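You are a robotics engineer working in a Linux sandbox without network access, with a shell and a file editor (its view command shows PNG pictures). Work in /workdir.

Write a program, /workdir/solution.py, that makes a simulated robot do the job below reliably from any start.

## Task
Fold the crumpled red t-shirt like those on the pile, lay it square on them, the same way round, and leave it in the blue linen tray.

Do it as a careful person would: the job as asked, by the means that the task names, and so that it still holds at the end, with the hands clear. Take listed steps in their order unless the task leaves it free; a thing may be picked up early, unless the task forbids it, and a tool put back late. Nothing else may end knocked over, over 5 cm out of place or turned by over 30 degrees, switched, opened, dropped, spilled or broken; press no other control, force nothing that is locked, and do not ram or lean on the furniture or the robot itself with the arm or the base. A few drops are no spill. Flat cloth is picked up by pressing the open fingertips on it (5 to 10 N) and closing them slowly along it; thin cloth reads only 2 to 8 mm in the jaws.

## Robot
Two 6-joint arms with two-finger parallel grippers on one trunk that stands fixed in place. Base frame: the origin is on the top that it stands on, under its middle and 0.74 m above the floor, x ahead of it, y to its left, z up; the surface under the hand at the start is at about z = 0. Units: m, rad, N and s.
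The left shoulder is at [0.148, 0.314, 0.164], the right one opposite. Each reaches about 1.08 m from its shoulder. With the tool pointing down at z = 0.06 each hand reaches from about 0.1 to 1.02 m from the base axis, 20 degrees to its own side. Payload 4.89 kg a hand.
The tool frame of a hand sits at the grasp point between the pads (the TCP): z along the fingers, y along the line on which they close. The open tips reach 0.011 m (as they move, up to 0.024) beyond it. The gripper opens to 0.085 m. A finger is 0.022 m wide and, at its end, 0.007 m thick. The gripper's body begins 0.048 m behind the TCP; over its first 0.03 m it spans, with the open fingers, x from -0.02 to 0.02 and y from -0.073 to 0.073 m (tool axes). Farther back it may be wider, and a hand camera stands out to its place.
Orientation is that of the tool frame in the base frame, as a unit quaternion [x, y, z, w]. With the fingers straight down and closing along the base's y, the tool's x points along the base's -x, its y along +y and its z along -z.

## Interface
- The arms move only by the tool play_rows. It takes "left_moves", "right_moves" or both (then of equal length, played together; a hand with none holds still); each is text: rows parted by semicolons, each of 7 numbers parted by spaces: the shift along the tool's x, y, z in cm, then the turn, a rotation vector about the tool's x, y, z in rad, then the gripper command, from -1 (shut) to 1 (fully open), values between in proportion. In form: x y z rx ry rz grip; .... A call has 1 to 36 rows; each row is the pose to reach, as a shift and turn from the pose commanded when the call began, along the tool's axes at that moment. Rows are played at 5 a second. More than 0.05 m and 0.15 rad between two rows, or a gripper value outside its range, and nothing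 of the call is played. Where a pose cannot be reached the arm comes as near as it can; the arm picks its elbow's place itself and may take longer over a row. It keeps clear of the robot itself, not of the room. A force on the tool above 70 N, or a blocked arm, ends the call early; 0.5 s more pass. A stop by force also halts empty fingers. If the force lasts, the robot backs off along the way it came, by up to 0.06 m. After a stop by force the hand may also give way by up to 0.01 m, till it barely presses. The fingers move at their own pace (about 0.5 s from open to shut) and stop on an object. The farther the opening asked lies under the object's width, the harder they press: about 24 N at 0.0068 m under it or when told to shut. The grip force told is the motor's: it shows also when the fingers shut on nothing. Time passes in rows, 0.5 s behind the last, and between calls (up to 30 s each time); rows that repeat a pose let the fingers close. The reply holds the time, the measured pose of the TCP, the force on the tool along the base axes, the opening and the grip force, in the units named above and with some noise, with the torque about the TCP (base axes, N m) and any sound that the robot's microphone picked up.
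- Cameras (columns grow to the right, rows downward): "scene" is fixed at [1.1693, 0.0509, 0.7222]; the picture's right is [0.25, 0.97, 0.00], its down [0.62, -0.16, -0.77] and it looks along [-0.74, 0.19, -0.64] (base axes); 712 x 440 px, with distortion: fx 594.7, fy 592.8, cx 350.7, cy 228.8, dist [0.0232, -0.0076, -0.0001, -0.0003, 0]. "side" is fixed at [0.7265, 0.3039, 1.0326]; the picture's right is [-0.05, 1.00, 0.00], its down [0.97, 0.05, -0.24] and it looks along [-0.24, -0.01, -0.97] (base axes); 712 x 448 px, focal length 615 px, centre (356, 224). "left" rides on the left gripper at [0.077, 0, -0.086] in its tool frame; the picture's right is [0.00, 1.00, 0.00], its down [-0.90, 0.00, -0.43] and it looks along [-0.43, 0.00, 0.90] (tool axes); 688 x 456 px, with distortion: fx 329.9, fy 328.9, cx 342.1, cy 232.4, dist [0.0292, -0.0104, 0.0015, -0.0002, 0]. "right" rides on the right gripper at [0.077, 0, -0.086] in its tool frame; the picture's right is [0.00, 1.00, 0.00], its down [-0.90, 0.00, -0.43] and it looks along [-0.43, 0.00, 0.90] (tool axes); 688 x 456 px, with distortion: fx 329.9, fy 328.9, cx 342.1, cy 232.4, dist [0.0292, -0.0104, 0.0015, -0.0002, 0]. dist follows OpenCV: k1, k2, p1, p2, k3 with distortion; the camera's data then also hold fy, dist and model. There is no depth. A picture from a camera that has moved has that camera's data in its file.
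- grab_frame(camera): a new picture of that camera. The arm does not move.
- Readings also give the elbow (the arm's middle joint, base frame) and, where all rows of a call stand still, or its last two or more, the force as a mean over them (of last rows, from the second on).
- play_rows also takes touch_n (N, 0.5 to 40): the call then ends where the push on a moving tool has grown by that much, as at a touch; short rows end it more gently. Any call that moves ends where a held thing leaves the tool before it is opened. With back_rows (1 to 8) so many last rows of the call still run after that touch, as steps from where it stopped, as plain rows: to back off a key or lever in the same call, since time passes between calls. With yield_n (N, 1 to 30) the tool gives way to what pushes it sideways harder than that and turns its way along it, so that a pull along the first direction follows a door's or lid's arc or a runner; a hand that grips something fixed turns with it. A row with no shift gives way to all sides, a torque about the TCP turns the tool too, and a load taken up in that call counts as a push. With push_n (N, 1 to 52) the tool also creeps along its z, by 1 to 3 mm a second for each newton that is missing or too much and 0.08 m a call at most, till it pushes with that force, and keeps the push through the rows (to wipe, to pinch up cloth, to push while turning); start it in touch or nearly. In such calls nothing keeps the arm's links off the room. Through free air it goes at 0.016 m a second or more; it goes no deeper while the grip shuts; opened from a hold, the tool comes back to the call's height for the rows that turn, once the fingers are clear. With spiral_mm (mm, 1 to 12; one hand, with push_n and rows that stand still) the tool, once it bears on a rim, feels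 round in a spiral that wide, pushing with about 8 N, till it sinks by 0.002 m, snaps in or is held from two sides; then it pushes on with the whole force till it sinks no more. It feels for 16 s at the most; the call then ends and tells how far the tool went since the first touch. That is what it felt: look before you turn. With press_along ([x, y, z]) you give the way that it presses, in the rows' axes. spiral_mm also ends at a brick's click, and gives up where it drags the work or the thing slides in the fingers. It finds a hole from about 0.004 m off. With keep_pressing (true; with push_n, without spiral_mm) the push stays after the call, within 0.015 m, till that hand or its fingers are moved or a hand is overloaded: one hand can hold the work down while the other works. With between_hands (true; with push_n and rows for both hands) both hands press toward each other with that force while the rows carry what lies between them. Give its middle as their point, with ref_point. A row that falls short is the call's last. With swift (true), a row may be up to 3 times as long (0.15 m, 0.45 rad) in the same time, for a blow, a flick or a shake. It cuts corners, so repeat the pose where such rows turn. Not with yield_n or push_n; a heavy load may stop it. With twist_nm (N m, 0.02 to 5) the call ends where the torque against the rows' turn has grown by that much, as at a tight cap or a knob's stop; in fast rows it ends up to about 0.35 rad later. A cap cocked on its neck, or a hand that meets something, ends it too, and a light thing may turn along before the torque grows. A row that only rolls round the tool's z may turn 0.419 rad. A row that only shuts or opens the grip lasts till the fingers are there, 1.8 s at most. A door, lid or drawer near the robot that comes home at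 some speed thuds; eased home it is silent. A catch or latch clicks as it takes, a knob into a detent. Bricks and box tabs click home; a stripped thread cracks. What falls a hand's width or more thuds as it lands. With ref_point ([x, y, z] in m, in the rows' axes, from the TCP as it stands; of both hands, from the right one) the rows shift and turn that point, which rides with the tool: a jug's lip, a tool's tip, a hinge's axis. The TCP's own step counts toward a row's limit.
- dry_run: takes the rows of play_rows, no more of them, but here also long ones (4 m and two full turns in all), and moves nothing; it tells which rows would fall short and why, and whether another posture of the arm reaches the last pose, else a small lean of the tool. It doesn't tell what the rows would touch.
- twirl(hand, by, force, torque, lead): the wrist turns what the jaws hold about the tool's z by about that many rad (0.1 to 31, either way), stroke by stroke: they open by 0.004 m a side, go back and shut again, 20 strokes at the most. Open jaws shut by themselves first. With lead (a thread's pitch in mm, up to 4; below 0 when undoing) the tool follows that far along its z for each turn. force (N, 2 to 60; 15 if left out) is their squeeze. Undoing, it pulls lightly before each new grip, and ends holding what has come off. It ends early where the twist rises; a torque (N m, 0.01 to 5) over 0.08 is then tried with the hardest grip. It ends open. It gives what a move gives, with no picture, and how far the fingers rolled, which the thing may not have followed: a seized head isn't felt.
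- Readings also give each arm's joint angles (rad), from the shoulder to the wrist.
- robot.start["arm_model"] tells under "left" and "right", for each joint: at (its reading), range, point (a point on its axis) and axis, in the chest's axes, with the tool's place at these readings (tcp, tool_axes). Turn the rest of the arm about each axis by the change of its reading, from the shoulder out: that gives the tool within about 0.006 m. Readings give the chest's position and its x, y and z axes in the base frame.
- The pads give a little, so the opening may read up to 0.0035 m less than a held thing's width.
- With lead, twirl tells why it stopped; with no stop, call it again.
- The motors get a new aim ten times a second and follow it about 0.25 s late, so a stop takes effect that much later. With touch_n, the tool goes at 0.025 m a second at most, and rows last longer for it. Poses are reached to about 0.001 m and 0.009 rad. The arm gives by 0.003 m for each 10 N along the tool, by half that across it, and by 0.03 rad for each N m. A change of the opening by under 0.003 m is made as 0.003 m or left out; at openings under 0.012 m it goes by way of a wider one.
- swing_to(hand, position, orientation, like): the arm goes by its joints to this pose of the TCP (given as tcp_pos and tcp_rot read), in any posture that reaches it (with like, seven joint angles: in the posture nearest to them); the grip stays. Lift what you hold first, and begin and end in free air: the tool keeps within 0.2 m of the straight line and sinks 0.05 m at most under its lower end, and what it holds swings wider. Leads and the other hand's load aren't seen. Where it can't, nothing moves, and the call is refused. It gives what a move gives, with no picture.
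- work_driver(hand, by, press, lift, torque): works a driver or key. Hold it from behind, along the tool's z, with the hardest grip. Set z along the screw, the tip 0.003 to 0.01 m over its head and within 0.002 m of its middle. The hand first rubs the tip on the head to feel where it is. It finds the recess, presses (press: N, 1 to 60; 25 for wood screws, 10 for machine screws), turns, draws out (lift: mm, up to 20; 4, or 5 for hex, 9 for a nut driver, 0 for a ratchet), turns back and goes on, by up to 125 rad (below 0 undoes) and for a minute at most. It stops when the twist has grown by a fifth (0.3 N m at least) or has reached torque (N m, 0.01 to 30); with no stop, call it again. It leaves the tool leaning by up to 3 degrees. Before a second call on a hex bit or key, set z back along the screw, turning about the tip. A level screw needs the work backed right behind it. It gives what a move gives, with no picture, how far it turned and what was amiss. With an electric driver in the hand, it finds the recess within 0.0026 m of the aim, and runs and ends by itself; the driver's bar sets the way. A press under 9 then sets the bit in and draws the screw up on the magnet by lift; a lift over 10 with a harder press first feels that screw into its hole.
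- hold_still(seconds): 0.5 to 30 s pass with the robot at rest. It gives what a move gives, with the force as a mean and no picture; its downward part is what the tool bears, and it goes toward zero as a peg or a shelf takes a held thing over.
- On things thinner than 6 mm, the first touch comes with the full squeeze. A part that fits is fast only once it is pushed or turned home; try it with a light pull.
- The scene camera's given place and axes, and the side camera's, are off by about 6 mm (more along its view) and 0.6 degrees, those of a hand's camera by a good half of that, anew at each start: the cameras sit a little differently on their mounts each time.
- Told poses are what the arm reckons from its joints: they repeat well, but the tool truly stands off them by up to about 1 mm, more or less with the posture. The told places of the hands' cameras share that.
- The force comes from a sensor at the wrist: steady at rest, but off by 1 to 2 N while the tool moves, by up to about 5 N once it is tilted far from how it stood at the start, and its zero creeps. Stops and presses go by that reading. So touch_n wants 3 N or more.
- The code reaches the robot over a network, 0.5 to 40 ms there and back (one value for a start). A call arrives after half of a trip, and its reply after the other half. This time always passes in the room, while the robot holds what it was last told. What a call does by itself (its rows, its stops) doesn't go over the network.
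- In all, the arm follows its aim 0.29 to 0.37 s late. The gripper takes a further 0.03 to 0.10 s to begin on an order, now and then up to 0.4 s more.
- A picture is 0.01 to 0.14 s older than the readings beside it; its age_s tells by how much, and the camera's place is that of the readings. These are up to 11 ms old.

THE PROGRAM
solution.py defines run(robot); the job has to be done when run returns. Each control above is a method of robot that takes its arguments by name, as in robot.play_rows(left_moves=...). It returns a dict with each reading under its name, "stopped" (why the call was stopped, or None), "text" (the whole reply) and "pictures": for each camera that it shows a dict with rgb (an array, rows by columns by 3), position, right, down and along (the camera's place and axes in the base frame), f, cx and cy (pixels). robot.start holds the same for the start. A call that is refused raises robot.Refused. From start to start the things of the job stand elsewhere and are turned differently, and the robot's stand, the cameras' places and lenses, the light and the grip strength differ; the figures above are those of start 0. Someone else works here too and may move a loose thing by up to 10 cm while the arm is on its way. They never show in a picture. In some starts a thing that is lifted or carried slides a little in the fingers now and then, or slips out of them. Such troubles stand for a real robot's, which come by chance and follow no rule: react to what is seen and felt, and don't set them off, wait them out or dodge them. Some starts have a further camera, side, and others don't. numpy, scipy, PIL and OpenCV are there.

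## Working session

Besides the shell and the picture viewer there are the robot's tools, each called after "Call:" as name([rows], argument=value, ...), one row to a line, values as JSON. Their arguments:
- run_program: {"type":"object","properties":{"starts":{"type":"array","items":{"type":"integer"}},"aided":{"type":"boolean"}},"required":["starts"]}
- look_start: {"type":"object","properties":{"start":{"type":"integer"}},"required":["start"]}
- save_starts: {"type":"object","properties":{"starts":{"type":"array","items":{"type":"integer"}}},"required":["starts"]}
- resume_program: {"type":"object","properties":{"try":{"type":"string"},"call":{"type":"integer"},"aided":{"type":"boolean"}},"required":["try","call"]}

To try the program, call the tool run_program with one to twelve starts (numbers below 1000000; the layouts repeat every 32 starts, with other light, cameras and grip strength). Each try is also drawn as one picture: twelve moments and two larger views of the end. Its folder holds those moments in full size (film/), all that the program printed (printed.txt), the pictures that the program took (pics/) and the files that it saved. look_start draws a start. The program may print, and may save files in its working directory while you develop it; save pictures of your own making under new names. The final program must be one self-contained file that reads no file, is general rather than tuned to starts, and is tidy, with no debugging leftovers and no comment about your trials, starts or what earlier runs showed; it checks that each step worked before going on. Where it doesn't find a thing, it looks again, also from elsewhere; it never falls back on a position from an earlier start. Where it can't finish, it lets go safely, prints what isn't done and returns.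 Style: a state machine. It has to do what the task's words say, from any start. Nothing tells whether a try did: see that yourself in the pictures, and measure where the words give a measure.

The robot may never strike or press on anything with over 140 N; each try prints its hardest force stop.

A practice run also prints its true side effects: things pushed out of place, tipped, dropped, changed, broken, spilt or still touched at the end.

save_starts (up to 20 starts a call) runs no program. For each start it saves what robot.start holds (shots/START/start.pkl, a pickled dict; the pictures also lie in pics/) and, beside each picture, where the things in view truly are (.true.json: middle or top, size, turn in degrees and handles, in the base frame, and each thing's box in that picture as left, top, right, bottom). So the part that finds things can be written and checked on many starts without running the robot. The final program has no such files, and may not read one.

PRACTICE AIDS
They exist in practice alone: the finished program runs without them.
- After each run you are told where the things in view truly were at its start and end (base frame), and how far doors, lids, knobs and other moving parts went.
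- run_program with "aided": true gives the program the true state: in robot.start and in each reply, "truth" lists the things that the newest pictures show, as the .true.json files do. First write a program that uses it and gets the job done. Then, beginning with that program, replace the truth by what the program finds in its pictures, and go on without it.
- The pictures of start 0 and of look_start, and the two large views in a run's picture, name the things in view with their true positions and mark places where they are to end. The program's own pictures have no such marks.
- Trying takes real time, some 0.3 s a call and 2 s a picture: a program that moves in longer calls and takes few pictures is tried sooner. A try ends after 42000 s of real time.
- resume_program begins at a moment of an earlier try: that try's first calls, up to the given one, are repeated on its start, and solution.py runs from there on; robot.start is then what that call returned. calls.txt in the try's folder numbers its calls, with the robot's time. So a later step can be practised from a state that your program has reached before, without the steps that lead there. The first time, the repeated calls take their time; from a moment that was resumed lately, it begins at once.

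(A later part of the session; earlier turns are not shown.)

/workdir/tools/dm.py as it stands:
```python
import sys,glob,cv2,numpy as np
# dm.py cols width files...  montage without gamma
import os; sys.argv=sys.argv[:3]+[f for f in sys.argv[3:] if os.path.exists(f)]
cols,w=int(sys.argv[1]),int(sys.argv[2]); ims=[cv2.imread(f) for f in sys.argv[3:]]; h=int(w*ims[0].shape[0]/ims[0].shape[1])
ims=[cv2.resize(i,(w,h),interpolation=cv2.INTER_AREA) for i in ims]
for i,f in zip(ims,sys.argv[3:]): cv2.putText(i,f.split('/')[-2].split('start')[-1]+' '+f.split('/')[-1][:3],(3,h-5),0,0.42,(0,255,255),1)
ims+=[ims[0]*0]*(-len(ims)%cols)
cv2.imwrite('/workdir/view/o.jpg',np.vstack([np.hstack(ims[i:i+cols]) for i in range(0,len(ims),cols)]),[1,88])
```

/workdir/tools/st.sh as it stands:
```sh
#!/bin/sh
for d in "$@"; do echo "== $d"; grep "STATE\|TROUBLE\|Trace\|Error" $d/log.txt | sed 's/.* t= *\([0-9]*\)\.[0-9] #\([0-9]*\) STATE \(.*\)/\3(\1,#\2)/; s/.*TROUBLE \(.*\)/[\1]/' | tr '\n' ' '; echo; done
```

View /workdir/view/o.jpg

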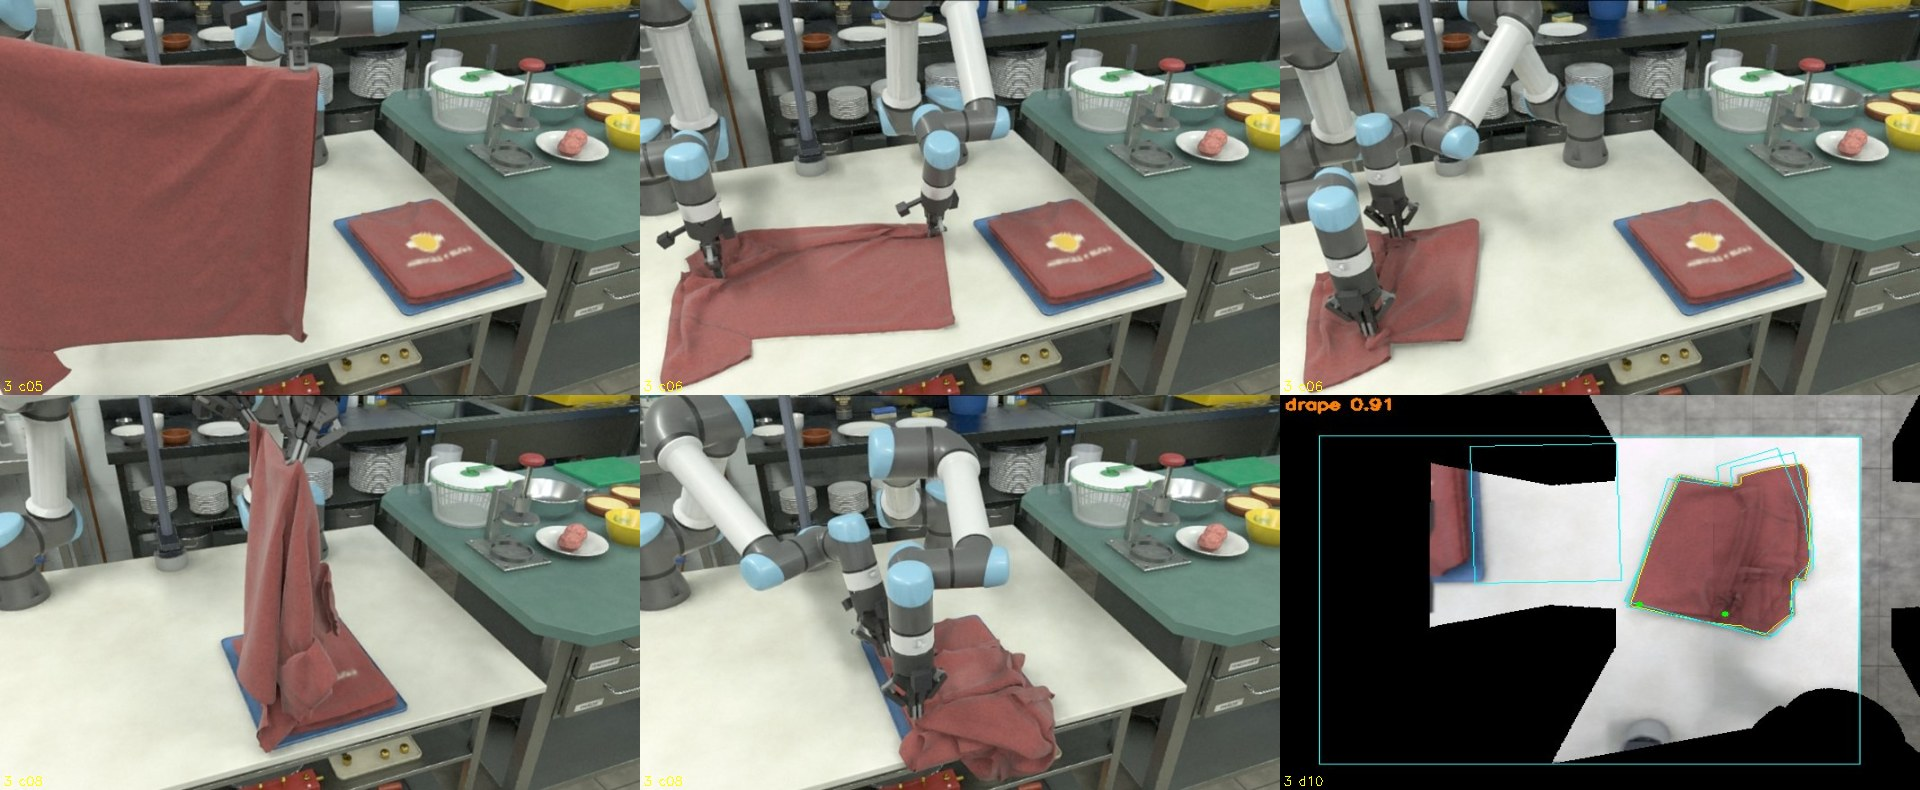

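```bash
cd /workdir; ls -la exp src_F src_v1 tools sim runs; head -12 src_F/a_arms.py; for f in exp/*.py; do echo "== $f"; head -c 600 $f; echo; done 2>/dev/null | head -120
```

```text
exp:
total 28
drwxr-xr-x  2 agent agent 4096 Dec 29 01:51 .
drwxr-xr-x 13 agent agent 4096 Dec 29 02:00 ..
-rw-r--r--  1 agent agent 7816 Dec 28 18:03 base.py
-rw-r--r--  1 agent agent  716 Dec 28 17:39 e1.py
-rw-r--r--  1 agent agent 1811 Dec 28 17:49 e2.py
-rw-r--r--  1 agent agent 3698 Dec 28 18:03 e3.py

runs:
total 136
drwxr-xr-x 34 agent agent 4096 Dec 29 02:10 .
drwxr-xr-x 13 agent agent 4096 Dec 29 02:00 ..
drwxr-xr-x  2 agent agent 4096 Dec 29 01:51 003_start18
drwxr-xr-x  2 agent agent 4096 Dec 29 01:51 004_start13
drwxr-xr-x  2 agent agent 4096 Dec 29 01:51 004_start18
drwxr-xr-x  2 agent agent 4096 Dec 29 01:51 004_start8
drwxr-xr-x  2 agent agent 4096 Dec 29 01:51 005_start0
drwxr-xr-x  2 agent agent 4096 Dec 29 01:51 005_start1
drwxr-xr-x  2 agent agent 4096 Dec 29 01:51 005_start12
drwxr-xr-x  2 agent agent 4096 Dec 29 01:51 005_start13
drwxr-xr-x  2 agent agent 4096 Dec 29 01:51 005_start17
drwxr-xr-x  2 agent agent 4096 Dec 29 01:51 005_start18
drwxr-xr-x  2 agent agent 4096 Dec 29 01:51 005_start2
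drwxr-xr-x  2 agent agent 4096 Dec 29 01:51 005_start25
drwxr-xr-x  2 agent agent 4096 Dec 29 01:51 005_start26
drwxr-xr-x  2 agent agent 4096 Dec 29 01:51 005_start3
drwxr-xr-x  2 agent agent 4096 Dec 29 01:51 005_start7
drwxr-xr-x  2 agent agent 4096 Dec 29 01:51 005_start8
drwxr-xr-x  2 agent agent 4096 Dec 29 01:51 006_start1
drwxr-xr-x  2 agent agent 4096 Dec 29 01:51 006_start13
drwxr-xr-x  2 agent agent 4096 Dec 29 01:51 006_start22
drwxr-xr-x  2 agent agent 4096 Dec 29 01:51 006_start4
drwxr-xr-x  2 agent agent 4096 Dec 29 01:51 007_start0
drwxr-xr-x  2 agent agent 4096 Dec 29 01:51 007_start1
drwxr-xr-x  2 agent agent 4096 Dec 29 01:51 007_start13
drwxr-xr-x  2 agent agent 4096 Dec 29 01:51 007_start22
drwxr-xr-x  2 agent agent 4096 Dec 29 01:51 008_start0
drwxr-xr-x  2 agent agent 4096 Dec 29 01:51 008_start1
drwxr-xr-x  2 agent agent 4096 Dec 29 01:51 008_start22
drwxr-xr-x  2 agent agent 4096 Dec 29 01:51 008_start7
drwxr-xr-x  4 agent agent 4096 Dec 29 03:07 009_start12
drwxr-xr-x  4 agent agent 4096 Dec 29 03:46 009_start2
drwxr-xr-x  4 agent agent 4096 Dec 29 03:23 009_start21
drwxr-xr-x  4 agent agent 4096 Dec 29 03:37 009_start3

sim:
total 84
drwxr-xr-x  4 agent agent  4096 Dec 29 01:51 .
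drwxr-xr-x 13 agent agent  4096 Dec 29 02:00 ..
-rw-r--r--  1 agent agent  9566 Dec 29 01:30 cloth.py
-rw-r--r--  1 agent agent   861 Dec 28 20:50 go.py
drwxr-xr-x  2 agent agent  4096 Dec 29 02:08 heaps
-rw-r--r--  1 agent agent 10436 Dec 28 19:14 jit.py
-rwxr-xr-x  1 agent agent   241 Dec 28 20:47 many.sh
drwxr-xr-x 13 agent agent  4096 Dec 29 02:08 out
-rw-r--r--  1 agent agent   851 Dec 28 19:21 t1.py
-rw-r--r--  1 agent agent  1605 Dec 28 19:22 t2.py
-rw-r--r--  1 agent agent  1779 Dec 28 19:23 t3.py
-rw-r--r--  1 agent agent  2412 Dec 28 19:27 t4.py
-rw-r--r--  1 agent agent  2739 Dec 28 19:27 t5.py
-rw-r--r--  1 agent agent 15838 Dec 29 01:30 world.py

src_F:
total 92
drwxr-xr-x  2 agent agent  4096 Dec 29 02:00 .
drwxr-xr-x 13 agent agent  4096 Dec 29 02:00 ..
-rw-r--r--  1 agent agent 19045 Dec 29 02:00 a_arms.py
-rw-r--r--  1 agent agent 17428 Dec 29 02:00 b_eyes.py
-rw-r--r--  1 agent agent 32779 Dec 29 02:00 c_job.py
-rw-r--r--  1 agent agent  7552 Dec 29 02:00 dev.py

src_v1:
total 92
drwxr-xr-x  2 agent agent  4096 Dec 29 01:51 .
drwxr-xr-x 13 agent agent  4096 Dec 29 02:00 ..
-rw-r--r--  1 agent agent 19045 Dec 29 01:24 a_arms.py
-rw-r--r--  1 agent agent 16886 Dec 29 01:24 b_eyes.py
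-rw-r--r--  1 agent agent 35011 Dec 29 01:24 c_job.py
-rw-r--r--  1 agent agent  7404 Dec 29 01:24 dev.py

tools:
total 80
drwxr-xr-x  2 agent agent 4096 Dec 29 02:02 .
drwxr-xr-x 13 agent agent 4096 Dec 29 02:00 ..
-rw-r--r--  1 agent agent 1616 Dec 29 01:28 dbl.py
-rw-r--r--  1 agent agent  641 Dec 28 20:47 dm.py
-rw-r--r--  1 agent agent  998 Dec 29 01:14 enh.py
-rw-r--r--  1 agent agent 1780 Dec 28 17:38 geo.py
-rwxr-xr-x  1 agent agent   50 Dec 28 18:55 lastpic.sh
-rw-r--r--  1 agent agent 2090 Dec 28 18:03 mock.py
-rw-r--r--  1 agent agent  603 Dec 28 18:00 mont.py
-rw-r--r--  1 agent agent  524 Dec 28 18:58 o3.py
-rw-r--r--  1 agent agent  786 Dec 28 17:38 ov2.py
-rw-r--r--  1 agent agent 1262 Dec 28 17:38 overview.py
-rw-r--r--  1 agent agent 1577 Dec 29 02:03 pl.py
-rw-r--r--  1 agent agent 1175 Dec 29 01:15 reach2.py
-rw-r--r--  1 agent agent 2597 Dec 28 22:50 replay.py
-rw-r--r--  1 agent agent 1662 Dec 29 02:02 rooms.py
-rwxr-xr-x  1 agent agent  213 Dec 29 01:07 st.sh
-rw-r--r--  1 agent agent  956 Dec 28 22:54 tips.py
-rw-r--r--  1 agent agent 1176 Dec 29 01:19 tpl.py
-rw-r--r--  1 agent agent 1452 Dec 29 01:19 tpl2.py
"""Fold the crumpled red t-shirt and lay it square on the pile in the linen tray.

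The shirt is spread by holding it at two corners and drawing it over the table until it lies flat
on its face. One side is folded in and the hem is brought up to the shoulders. Lifted by the folded
side, it is then let down on the pile in a zigzag that tucks the other side under. Every state
begins with a look, and whatever goes wrong leads back to spreading.
"""
import copy
import itertools
import math
from collections import namedtuple

== exp/base.py
import time, math, pickle, os
import numpy as np, cv2
from scipy.spatial.transform import Rotation as Rot, Slerp
H=('left','right'); PI=math.pi
BASE={'left':np.array([0.06,0.42,0.164]),'right':np.array([0.06,-0.42,0.164])}
def down(yaw=0.0, lean=0.0, lean_dir=0.0):
    R=Rot.from_euler('z',yaw)*Rot.from_quat([0,1,0,0])
    ax=np.array([math.sin(lean_dir),-math.cos(lean_dir),0.0])
    return Rot.from_rotvec(ax*lean)*R
def arm(h,p,R):
    """spheres of the arm, stretch left, joint angles"""
    M=R.as_matrix(); z=M[:,2]; p=np.array(p,float); B=BASE[h]; W=p-0.242*z-B; r=max(math.hypot(W[0],W[1]),
== exp/e1.py
def run(robot):
    print(os.getcwd(), [a for a in dir(robot) if not a.startswith('_')])
    b=Bot(robot)
    T=shirt(robot.start); n=np.array(T['neck'])
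    o=b.move(right=([n[0],n[1],0.10],down()),left=([0.35,0.45,0.4],down()))
    print(o['text']); print({k:type(v) for k,v in o.items()}, list(o['pictures']))
    b.look('right')
    b.jaw(['right'],0.0)
    o=b.move(right=[n[0],n[1],0.0],step=0.02,kw=dict(touch_n=5))
    print(o['text'])
    o=b.jaw(['right'],-1,n=5,push_n=7)
    print(o['text'])
    o=b.move(right=[n[0],n[1],0.3])
    b.look('scene','right')
    o=b.move(right=[n[0],n[1]-0.
== exp/e2.py
def top(b,h='right'):
    path(b,'view',step=0.12,swift=True,**{h:[[0.40,-0.1,0.55]]}); b.look(h,'scene')
def run(robot):
    b=Bot(robot); T=shirt(robot.start); n=np.array(T['neck']); c=np.array(T['centre'])
    print('began',time.strftime('%H:%M:%S'))
    v=int(np.argmin([np.linalg.norm(c[:2]-q) for q in ([0.618,0.13],[0.631,0.158],[0.668,0.123])]))
    if v==0:
        u=(n-c); u[2]=0; u/=np.linalg.norm(u); p=n+0.015*u
        pinch(b,right=p,yaws={'right':-0.3})
        path(b,'lift',step=0.09,swift=True,right=[[p[0],p[1],0.3],[0.55,-0.08,0.85]])
        b.look('scene','side')
        path
== exp/e3.py
V={1:('sleeve',0),3:('sleeve',1),8:('sleeve',2),13:('sleeve',3),
   17:('collar',-0.03,1),18:('collar',0.03,1),25:('collar',-0.03,-1),26:('collar',0.03,-1),
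   0:('hem',0),2:('hem',1),7:('collar',0.0,-1),12:('two',0)}
def top(b):
    b.yaw={h:0.0 for h in H}
    b.go('view',dict(left=[0.35,0.5,0.4],right=([0.50,-0.08,0.62],down(0,-0.3,0)) if 0 else ([0.42,-0.1,0.6],down()),g=1)); b.look('right','scene','side')
def lay2(b,w,yc=-0.08):
    L=lambda x,z,ww=w,**k:dict(right=[x,yc-ww/2,z],left=[x,yc+ww/2,z],dir=0,**k)
    b.go('lift',L(0.55,0.45,min(w,0.5)),L(0.6,0.82,w-0.06),L(0.6,0.82,v=0.03))
  
```

```bash
cd /workdir; tools/st.sh runs/008_start*; ls runs/008_start7 | tr '\n' ' '; grep -h "TRUTH" runs/008_start7/log.txt | cut -c1-1500
```

```text
== runs/008_start0
survey(0,#0) make_room(4,#5) assess(4,#5) pull_out(8,#8) trail(19,#15) take_far_end(26,#17) lay_open(42,#27) assess(51,#30) pull_out(54,#33) trail(64,#40) take_far_end(71,#42) lay_open(89,#52) assess(99,#55) spread(103,#58) assess(134,#67) spread(138,#70) [spread stopped in row 3 (left hand): the held thing left the tool; the commanded pose is now the measured one] recover(146,#72) make_room(147,#73) assess(147,#73) spread(151,#76) assess(179,#85) spread(182,#88) 
== runs/008_start1
survey(0,#0) make_room(4,#5) assess(4,#5) pull_out(8,#8) trail(21,#15) take_far_end(29,#17) trail(47,#27) take_far_end(54,#29) lay_open(74,#39) assess(83,#42) spread(86,#45) assess(114,#54) fold_side(119,#57) fold_across(139,#62) measure(155,#70) fetch_tray(157,#73) [fetch_tray the tray does not go where it is pushed] recover(204,#98) 
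== runs/008_start22
survey(0,#0) make_room(4,#5) assess(4,#5) pull_out(8,#8) trail(22,#15) take_far_end(30,#17) lay_open(47,#27) assess(56,#30) spread(60,#33) assess(86,#42) spread(89,#45) assess(113,#54) fold_side(116,#57) fold_across(136,#62) measure(158,#70) fetch_tray(161,#73) drape(173,#80) check(193,#87) finish(196,#89) 
== runs/008_start7
survey(0,#0) make_room(4,#5) assess(4,#5) pull_out(8,#8) trail(22,#15) take_far_end(29,#17) lay_open(48,#27) assess(57,#30) pull_out(60,#33) trail(70,#37) take_far_end(77,#39) lay_open(93,#49) assess(101,#52) spread(104,#55) assess(133,#64) spread(136,#67) assess(165,#76) fold_side(168,#79) fold_across(186,#84) measure(203,#92) fetch_tray(205,#95) drape(228,#107) check(248,#114) finish(251,#116) [finish the tray is not in sight] recover(267,#125) 
c015_pull_out.jpg c017_trail.jpg c019_take_far_end.jpg c022_take_far_end.jpg c025_take_far_end.jpg c027_take_far_end.jpg c029_lay_open.jpg c037_pull_out.jpg c039_trail.jpg c041_take_far_end.jpg c044_take_far_end.jpg c047_take_far_end.jpg c049_take_far_end.jpg c051_lay_open.jpg c059_spread.jpg c061_spread.jpg c063_spread.jpg c071_spread.jpg c073_spread.jpg c075_spread.jpg c083_fold_side.jpg c091_fold_across.jpg c111_drape.jpg c113_drape.jpg calls.txt d01_pile.jpg d02_table.jpg d03_pull_out.jpg d04_take_far_end.jpg d05_pull_out.jpg d06_take_far_end.jpg d07_spread.jpg d08_spread.jpg d09_fold_side.jpg d10_fold_across.jpg d11_pile.jpg d12_drape.jpg d13_check.jpg film.png log.txt printed.txt s000_survey.pkl s005_assess.pkl s005_make_room.pkl s008_pull_out.pkl s015_trail.pkl s017_take_far_end.pkl s027_lay_open.pkl s030_assess.pkl s033_pull_out.pkl s037_trail.pkl s039_take_far_end.pkl s049_lay_open.pkl s052_assess.pkl s055_spread.pkl s064_assess.pkl s067_spread.pkl s076_assess.pkl s079_fold_side.pkl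 s084_fold_across.pkl s092_measure.pkl s095_fetch_tray.pkl s107_drape.pkl s114_check.pkl s116_finish.pkl s125_recover.pkl solution.py 
```

```bash
cd /workdir; rm -f view/o.jpg; R=runs/008_start7; python3 tools/dm.py 3 640 $R/c083_fold_side.jpg $R/c091_fold_across.jpg $R/c111_drape.jpg $R/c113_drape.jpg $R/d12_drape.jpg $R/d13_check.jpg; sed -n '/STATE measure/,/STATE finish/p' $R/log.txt | cut -c1-260 | grep -v "tray\|edge from"
```

```text
 6524s t=203.3 #92 STATE measure
 6546s t=205.4 #93   play  | [0.336, -0.008, 0.449] F[0.0, 0.0, 0.2] g0.0852 | [0.337, -0.381, 0.449] F[-0.1, 0.6, -0.3] g0.0852
 6548s t=205.4 #94     truth open 0.41 neck [0.4, -0.368, 0.002] own [[0.191, -0.199, 0.028], [0.514, -0.297, 0.032], [0.35, -0.228, 0.019], [0.096, -0.189, 0.03]] top 0.049
 6550s t=205.4 #95   cloth area 0.141 hidden 0.0000 up False at [0.354, -0.178]
 6550s t=205.4 #95   match (0.511,0.279,259.0) iou 0.939
 6565s t=207.9 #96   play  | [0.547, 0.544, 0.52] F[-0.1, -0.1, 0.7] g0.0852 | [0.407, -0.419, 0.445] F[-0.9, 0.3, -0.2] g0.0852
 6579s t=210.0 #98   play  | [0.573, 0.646, 0.086] F[-0.5, -0.7, 0.4] g0.0852 | [0.407, -0.42, 0.445] F[-1.0, 0.4, 0.1] g0.0852
 6599s t=213.5 #99   play touch_n | [0.574, 0.659, 0.024] F[-0.6, -0.3, -0.1] g0.0852 | [0.407, -0.42, 0.445] F[-1.1, 0.2, 0.3] g0.0852 STOP stopped in row 4 (left hand): the force on the tool changed by as much as was as
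 6607s t=214.9 #100   play  | [0.572, 0.618, 0.137] F[-0.7, -0.2, -0.6] g0.0852 | [0.407, -0.42, 0.445] F[-1.5, 0.0, 0.5] g0.0852
 6616s t=216.4 #101   play  | [0.549, 0.544, 0.519] F[0.2, 0.2, 0.8] g0.0852 | [0.407, -0.42, 0.445] F[-1.1, 0.1, -0.1] g0.0852
 6629s t=218.5 #103   play  | [0.572, 0.638, 0.084] F[-0.6, -0.4, 0.4] g0.0852 | [0.407, -0.42, 0.445] F[-1.0, 0.2, 0.1] g0.0852
 6650s t=222.0 #104   play touch_n | [0.573, 0.658, 0.015] F[-0.5, -0.5, 0.1] g0.0852 | [0.407, -0.42, 0.445] F[-1.0, 0.4, 0.0] g0.0852
 6685s t=226.1 #105   play  | [0.566, 0.478, 0.2] F[0.0, -0.3, -0.9] g0.0852 | [0.407, -0.42, 0.445] F[-0.7, 0.5, -0.1] g0.0852
 6699s t=228.5 #106   play  | [0.537, 0.383, 0.518] F[0.2, 0.2, 0.2] g0.0852 | [0.407, -0.42, 0.445] F[-0.5, 0.1, 0.0] g0.0852
 6701s t=228.5 #107   pile (0.543,0.331,359.4)
 6701s t=228.5 #107 STATE drape
 6746s t=232.2 #108   play  | [0.577, -0.071, 0.032] F[-1.6, 0.0, 4.1] g0.0428 | [0.518, -0.319, 0.03] F[-0.4, -0.5, 0.3] g0.0428
 6834s t=234.1 #109   play push_n | [0.578, -0.071, 0.033] F[-0.5, 0.3, 7.7] g0.0036 | [0.518, -0.319, 0.028] F[0.2, -0.3, 8.4] g0.0036
 7163s t=242.8 #110   play  | [0.701, 0.275, 0.264] F[-1.0, 0.1, -0.5] g0.0036 | [0.434, 0.271, 0.263] F[0.0, -0.4, -0.8] g0.0036
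 7328s t=246.0 #112   play  | [0.702, 0.454, 0.087] F[-1.0, -1.0, 1.4] g0.0036 | [0.438, 0.451, 0.085] F[-0.6, -1.0, -0.5] g0.0036
 7444s t=248.8 #114   play  | [0.703, 0.456, 0.197] F[-0.8, 0.4, -0.5] g0.0423 | [0.437, 0.451, 0.194] F[-0.3, -0.2, -1.3] g0.0428
 7444s t=248.8 #114 STATE check
 7457s t=251.5 #115   play  | [0.543, 0.388, 0.5] F[0.2, 0.2, 0.5] g0.0852 | [0.402, -0.419, 0.448] F[-0.5, -0.1, 0.2] g0.0852
 7459s t=251.5 #116     truth open 0.31 neck [0.365, 0.364, 0.045] own [[0.5, 0.363, 0.056], [0.45, 0.496, 0.037], [0.491, 0.286, 0.055], [0.473, 0.401, 0.047]] top 0.084
 7459s t=251.5 #116 STATE finish
```

View /workdir/view/o.jpg

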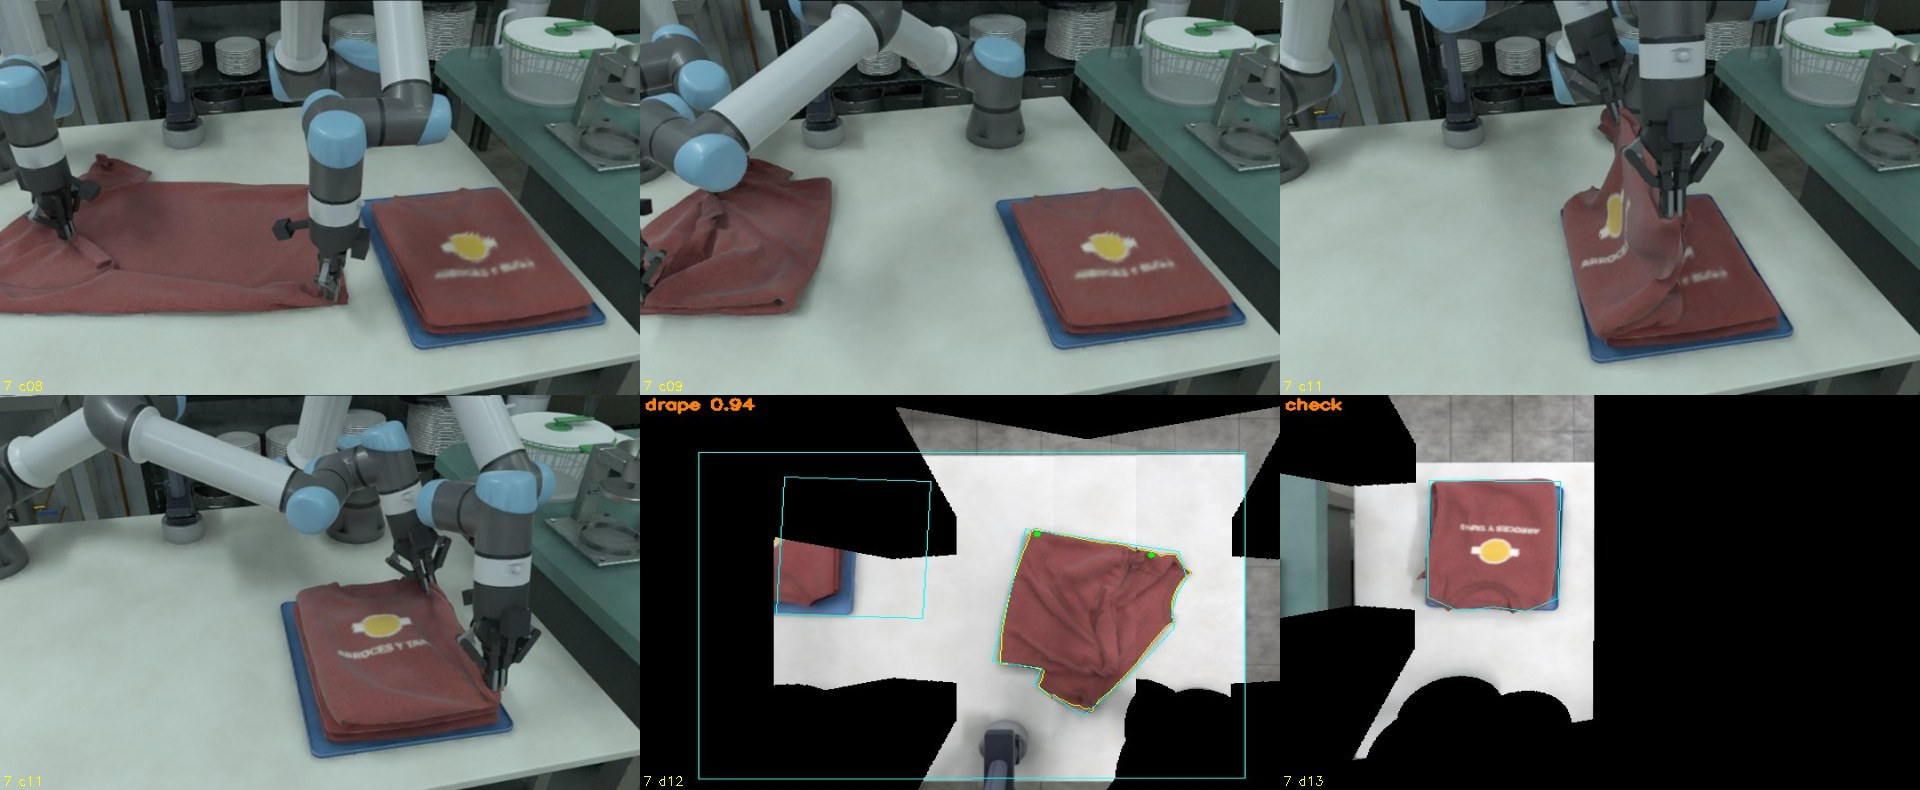

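View /workdir/runs/008_start7/film.png

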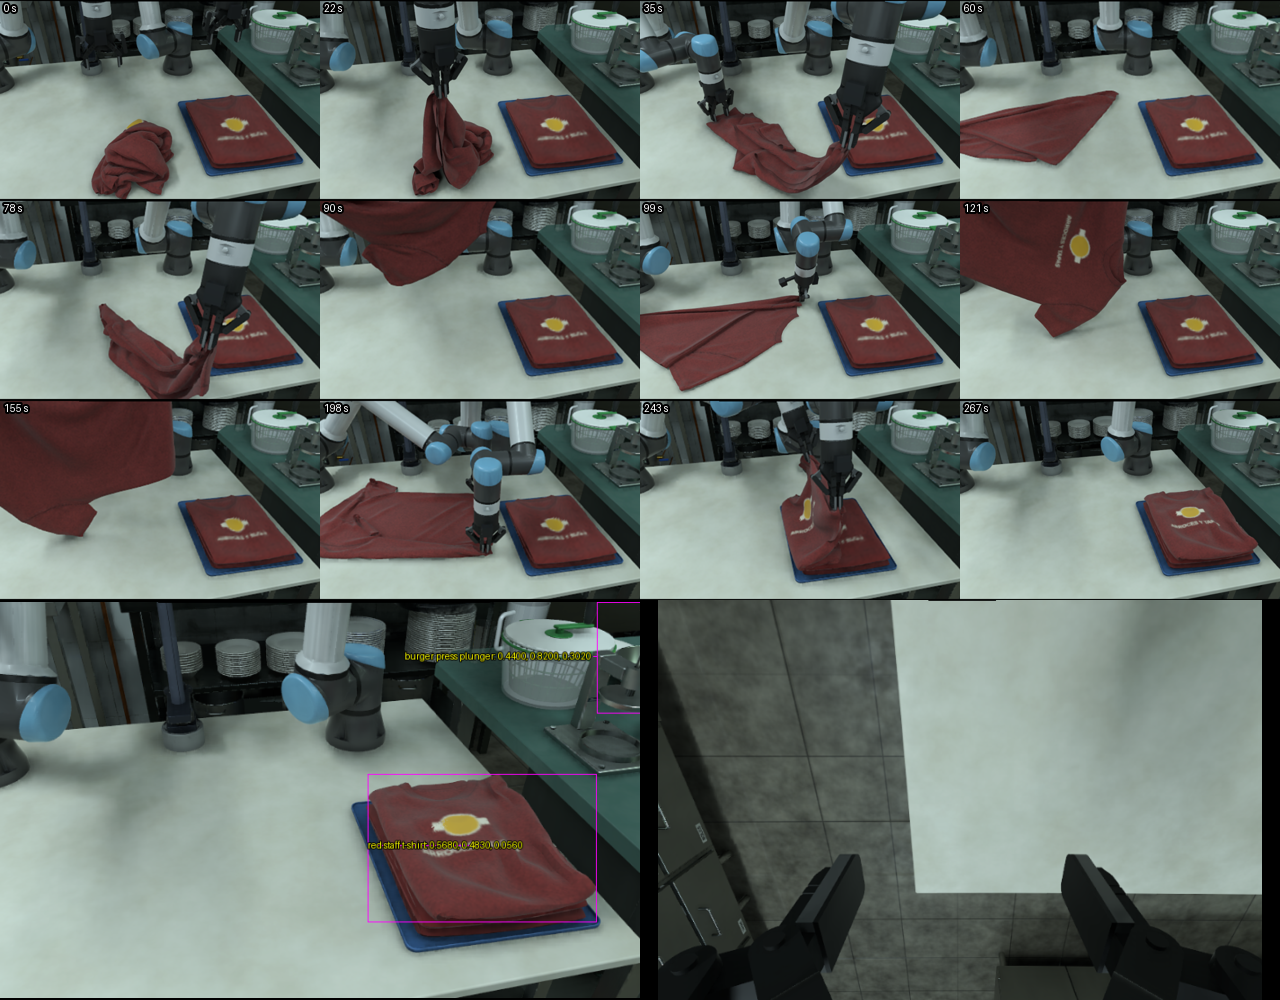

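```bash
cd /workdir; cat tools/enh.py; rm -f view/o.jpg; ls runs/009_start{2,12,21,3}/r*fold_hem*.jpg runs/009_start{2,12,21,3}/r*measure*.jpg; python3 tools/enh.py 4 480 runs/009_start3/r064_fold_hem1.jpg runs/009_start12/r042_fold_hem1.jpg runs/009_start21/r064_fold_hem1.jpg runs/009_start2/r088_fold_hem1.jpg runs/009_start3/r072_measure1.jpg runs/009_start12/r050_measure1.jpg runs/009_start21/r072_measure1.jpg runs/009_start2/r096_measure1.jpg
```

```text
import sys,cv2,numpy as np
# enh.py cols size files... : crop to the loose red cloth, stretch contrast
cols,S=int(sys.argv[1]),int(sys.argv[2]); out=[]
for f in sys.argv[3:]:
    im=cv2.imread(f); b,g,r=[im[...,i].astype(float) for i in range(3)]
    m=((r-(g+b)/2)>30).astype(np.uint8); m[:22]=0
    m=cv2.morphologyEx(m,cv2.MORPH_OPEN,np.ones((5,5)))
    n,l,st,_=cv2.connectedComponentsWithStats(m); k=1+st[1:,4].argmax(); x,y,w,h=st[k,:4]; s=max(w,h)+24
    c=cv2.getRectSubPix(im,(int(s),int(s)),(float(x+w/2),float(y+h/2))); med=np.median(r[l==k])
    v=np.clip((c[...,2].astype(float)-med)*4+150,0,255).astype(np.uint8); v=cv2.cvtColor(v,cv2.COLOR_GRAY2BGR)
    gr=(c[...,1]>200)&(c[...,2]<120); v[gr]=(0,255,0)
    v=cv2.resize(v,(S,S),interpolation=cv2.INTER_CUBIC); cv2.putText(v,f.split('start')[-1],(4,16),0,0.55,(0,0,255),2); out.append(v)
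out+=[out[0]*0]*(-len(out)%cols)
cv2.imwrite('/workdir/view/o.jpg',np.vstack([np.hstack(out[i:i+cols]) for i in range(0,len(out),cols)]),[1,88])
runs/009_start12/r042_fold_hem0.jpg
runs/009_start12/r042_fold_hem1.jpg
runs/009_start12/r050_measure0.jpg
runs/009_start12/r050_measure1.jpg
runs/009_start2/r054_fold_hem0.jpg
runs/009_start2/r054_fold_hem1.jpg
runs/009_start2/r088_fold_hem0.jpg
runs/009_start2/r088_fold_hem1.jpg
runs/009_start2/r096_measure0.jpg
runs/009_start2/r096_measure1.jpg
runs/009_start21/r064_fold_hem0.jpg
runs/009_start21/r064_fold_hem1.jpg
runs/009_start21/r072_measure0.jpg
runs/009_start21/r072_measure1.jpg
runs/009_start3/r054_fold_hem0.jpg
runs/009_start3/r054_fold_hem1.jpg
runs/009_start3/r064_fold_hem0.jpg
runs/009_start3/r064_fold_hem1.jpg
runs/009_start3/r072_measure0.jpg
runs/009_start3/r072_measure1.jpg
```

View /workdir/view/o.jpg

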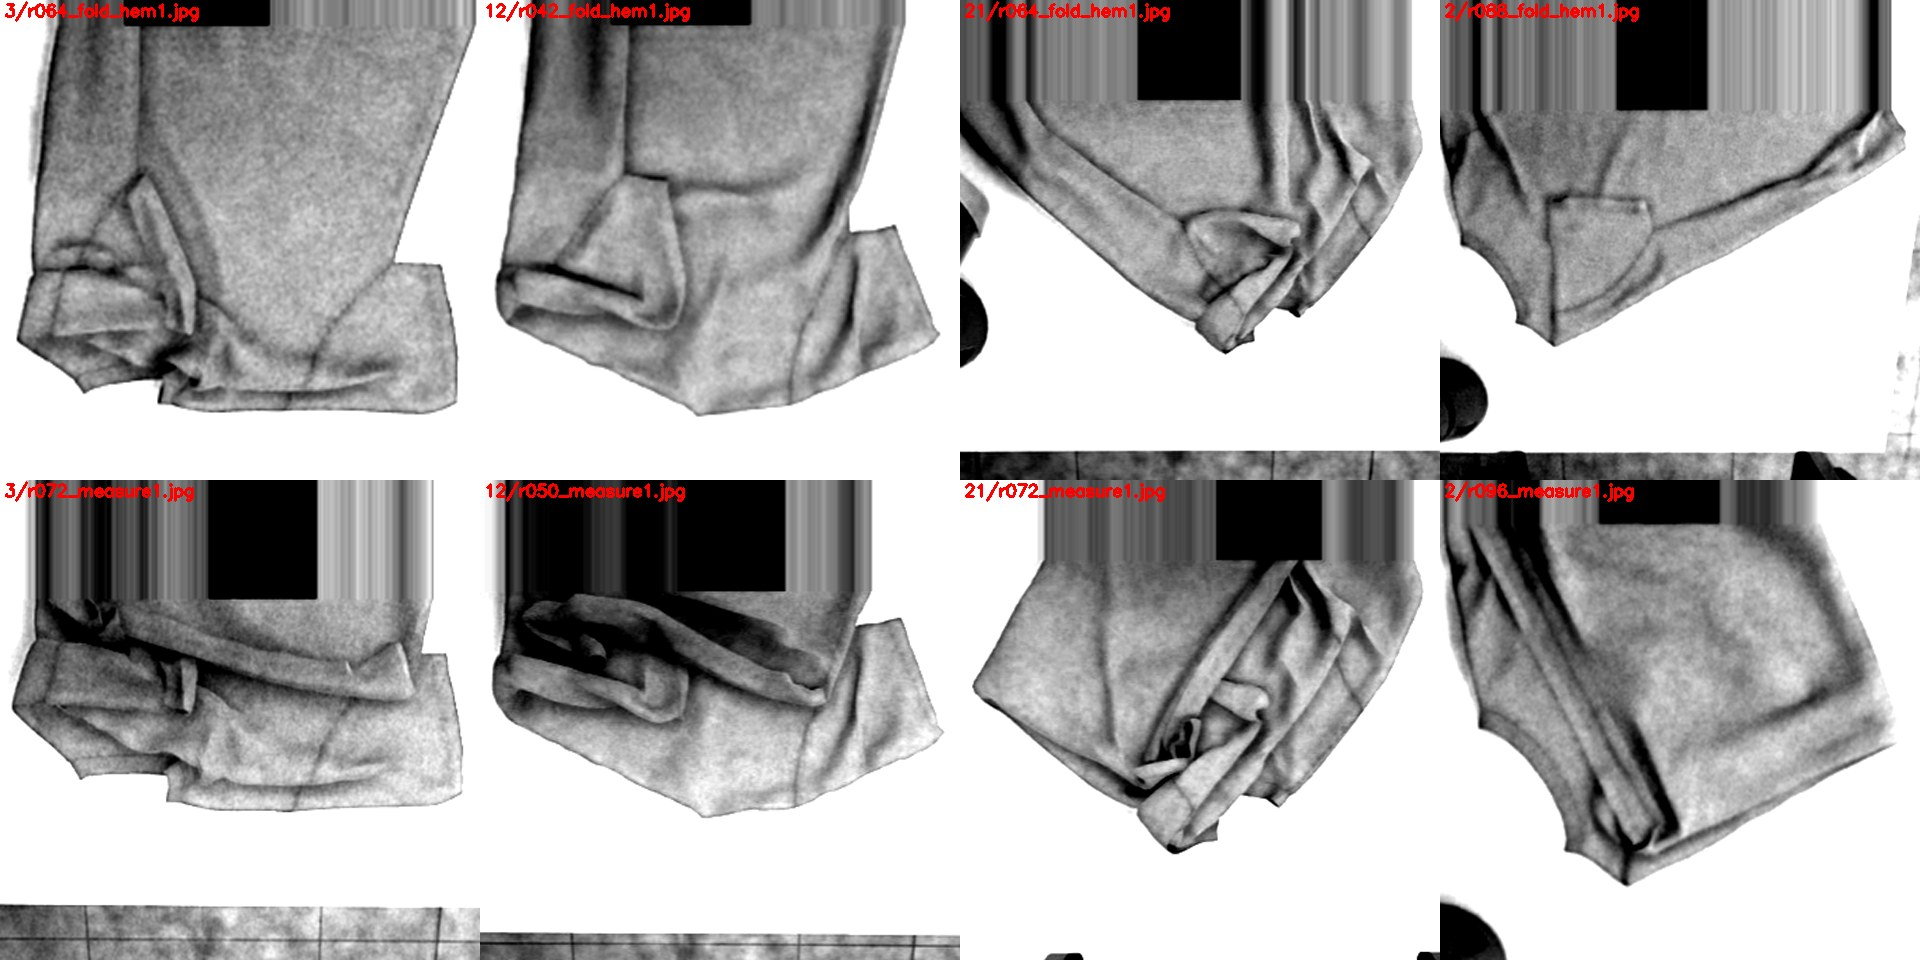

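```bash
cd /workdir; for d in runs/007_start* runs/008_start*; do echo "== $d $(ls $d | grep '^d' | tr '\n' ' ')"; grep -A12 "STATE spread" $d/log.txt | grep "push_n\|touch_n" | cut -c1-190; done
```

```text
== runs/007_start0 d01_pile.jpg d02_table.jpg d03_pull_out.jpg d04_take_far_end.jpg d05_pull_out.jpg d06_take_far_end.jpg d07_spread.jpg d08_pull_out.jpg d09_take_far_end.jpg d10_take_far_end.jpg 
 3375s t=124.7 #57   play push_n | [0.289, -0.442, 0.028] F[1.0, -1.0, 8.5] g0.0046 | [0.758, -0.382, 0.029] F[-0.9, 1.7, 7.8] g0.0073
 3601s t=132.1 #60   play touch_n | [0.472, 0.279, 0.674] F[-0.3, -5.2, -0.2] g0.0046 | [0.471, -0.291, 0.676] F[-1.5, 2.8, -0.5] g0.0028 STOP stopped in row 6 (left hand): the force on the 
== runs/007_start1 d01_pile.jpg d02_table.jpg d03_pull_out.jpg d04_take_far_end.jpg d05_take_far_end.jpg d06_spread.jpg d07_pull_out.jpg d08_take_far_end.jpg d09_take_far_end.jpg d10_end.jpg 
 2887s t= 99.0 #51   play push_n | [0.359, 0.408, 0.029] F[-1.0, -1.5, 11.1] g0.0029 | [0.727, 0.147, 0.027] F[0.0, 0.3, 6.6] g0.0029
 3110s t=106.8 #54   play touch_n | [0.471, 0.278, 0.677] F[-0.1, -3.3, -0.7] g0.0029 | [0.476, -0.282, 0.677] F[0.4, 2.8, -0.2] g0.0029 STOP stopped in row 8 (right hand): the force on the 
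== runs/007_start13 d01_pile.jpg d02_table.jpg d03_pull_out.jpg d04_take_far_end.jpg d05_take_far_end.jpg d06_pull_out.jpg d07_take_far_end.jpg d08_pull_out.jpg d09_take_far_end.jpg 
 2417s t= 89.5 #51   play push_n | [0.34, -0.395, 0.025] F[-1.2, -0.3, 9.4] g0.0026 | [0.4, -0.421, 0.445] F[0.5, 0.3, 0.3] g0.0851
 3048s t=110.5 #61   play push_n | [0.726, 0.461, 0.294] F[0.2, -0.6, -0.2] g0.0026 | [0.392, -0.02, 0.027] F[1.9, 0.5, 6.0] g0.005
== runs/007_start22 d01_pile.jpg d02_table.jpg d03_pull_out.jpg d04_take_far_end.jpg d05_take_far_end.jpg d06_pull_out.jpg d07_take_far_end.jpg d08_spread.jpg d09_pull_out.jpg d10_take_far_end.jpg 
 3833s t=143.1 #73   play push_n | [0.239, 0.151, 0.027] F[0.2, 0.0, 1.2] g0.0041 | [0.675, -0.023, 0.027] F[-0.7, 0.5, 7.1] g0.0032
 4022s t=149.2 #76   play touch_n | [0.472, 0.286, 0.676] F[0.7, -3.9, -1.8] g0.0036 | [0.472, -0.28, 0.676] F[0.1, 3.6, 0.3] g0.0032 STOP stopped in row 7 (right hand): the force on the too
== runs/008_start0 d01_pile.jpg d02_table.jpg d03_pull_out.jpg d04_take_far_end.jpg d05_pull_out.jpg d06_pull_out.jpg d07_take_far_end.jpg d08_spread.jpg d09_spread.jpg d10_spread.jpg d11_end.jpg 
 3248s t=117.8 #60   play push_n | [-0.012, 0.153, 0.026] F[-1.7, 0.6, 9.1] g0.0049 | [0.444, 0.234, 0.026] F[1.0, -1.0, 6.6] g0.0053
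 3548s t=125.5 #63   play touch_n | [0.474, 0.282, 0.668] F[-0.1, -3.8, -0.2] g0.0046 | [0.474, -0.284, 0.668] F[-0.9, 2.3, 0.1] g0.0032 STOP stopped in row 8 (left hand): the force on the t
 4083s t=146.0 #72   play push_n | [0.293, 0.281, 0.026] F[0.1, 0.3, 3.4] g0.0427 | [0.107, -0.154, 0.026] F[-0.7, -0.3, 3.0] g0.0423 STOP stopped in row 3 (left hand): the held thing left t
 4610s t=163.9 #78   play push_n | [0.295, 0.279, 0.028] F[2.4, 0.5, 7.5] g0.0053 | [0.112, -0.15, 0.028] F[-1.2, -0.3, 5.7] g0.0038
 4892s t=169.4 #81   play touch_n | [0.48, 0.271, 0.668] F[-0.6, -3.9, -0.3] g0.0035 | [0.47, -0.262, 0.669] F[-0.9, 2.1, 0.1] g0.0038 STOP stopped in row 5 (right hand): the force on the to
== runs/008_start1 d01_pile.jpg d02_table.jpg d03_pull_out.jpg d04_take_far_end.jpg d05_take_far_end.jpg d06_spread.jpg d07_fold_side.jpg d08_fold_across.jpg d09_end.jpg 
 2979s t= 98.4 #47   play push_n | [0.324, 0.262, 0.029] F[0.5, -0.5, 7.2] g0.0029 | [0.698, 0.01, 0.027] F[0.3, 0.1, 6.4] g0.0043
 3230s t=105.4 #50   play touch_n | [0.477, 0.289, 0.668] F[-0.1, -4.4, -0.5] g0.0029 | [0.475, -0.291, 0.668] F[0.7, 3.9, -0.5] g0.0043 STOP stopped in row 8 (left hand): the force on the t
== runs/008_start22 d01_pile.jpg d02_table.jpg d03_pull_out.jpg d04_take_far_end.jpg d05_spread.jpg d06_spread.jpg d07_fold_side.jpg d08_fold_across.jpg d09_pile.jpg d10_drape.jpg d11_check.jpg 
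 1853s t= 72.2 #35   play push_n | [0.262, 0.187, 0.026] F[-1.2, 0.1, 6.7] g0.0041 | [0.655, -0.075, 0.027] F[-2.0, -0.4, 6.7] g0.0041
 2060s t= 78.7 #38   play touch_n | [0.472, 0.292, 0.668] F[0.7, -4.7, -1.3] g0.0036 | [0.472, -0.29, 0.669] F[-0.7, 4.1, 0.6] g0.0036 STOP stopped in row 7 (right hand): the force on the to
 2511s t= 98.4 #47   play push_n | [0.036, -0.188, 0.027] F[0.5, 1.3, 8.7] g0.0044 | [0.37, -0.569, 0.028] F[-1.0, 0.8, 8.6] g0.0036
 2734s t=104.8 #50   play touch_n | [0.475, 0.282, 0.667] F[0.0, -2.8, -1.3] g0.0041 | [0.477, -0.281, 0.668] F[-0.3, 3.1, 0.5] g0.0036 STOP stopped in row 6 (left hand): the force on the to
== runs/008_start7 d01_pile.jpg d02_table.jpg d03_pull_out.jpg d04_take_far_end.jpg d05_pull_out.jpg d06_take_far_end.jpg d07_spread.jpg d08_spread.jpg d09_fold_side.jpg d10_fold_across.jpg d11_pile.jpg d12_drape.jpg d13_check.jpg 
 3463s t=117.7 #57   play push_n | [0.664, -0.15, 0.027] F[0.4, 0.2, 6.6] g0.0041 | [0.334, -0.484, 0.028] F[-0.9, 0.2, 7.6] g0.0044
 3748s t=124.4 #60   play touch_n | [0.47, 0.296, 0.666] F[-0.1, -4.2, 0.0] g0.0041 | [0.471, -0.29, 0.669] F[-0.5, 3.6, -1.2] g0.0044 STOP stopped in row 7 (left hand): the force on the too
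 4768s t=149.5 #69   play push_n | [0.429, -0.472, 0.032] F[1.4, 0.3, 8.8] g0.0071 | [0.076, -0.113, 0.028] F[-1.4, -0.7, 10.3] g0.006
 5181s t=157.2 #72   play touch_n | [0.477, 0.293, 0.666] F[-0.4, -2.4, -0.7] g0.0032 | [0.467, -0.29, 0.665] F[-0.6, 2.2, -1.1] g0.0044
```

```bash
cd /workdir; rm -f view/o.jpg; R=runs/008_start; python3 tools/enh.py 5 384 ${R}0/d09_spread.jpg ${R}0/d11_end.jpg ${R}1/d07_fold_side.jpg ${R}1/d08_fold_across.jpg ${R}1/d09_end.jpg ${R}22/d06_spread.jpg ${R}22/d07_fold_side.jpg ${R}22/d08_fold_across.jpg ${R}22/d10_drape.jpg runs/009_start21/d07_spread.jpg ${R}7/d08_spread.jpg ${R}7/d09_fold_side.jpg ${R}7/d10_fold_across.jpg ${R}7/d12_drape.jpg runs/007_start0/d08_pull_out.jpg; cp view/o.jpg view/p.jpg; python3 tools/dm.py 3 640 ${R}7/c059_spread.jpg ${R}7/c061_spread.jpg ${R}7/c073_spread.jpg runs/009_start2/c082_spread.jpg runs/009_start12/c036_spread.jpg runs/009_start21/c058_spread.jpg
```

```text
(no output)
```

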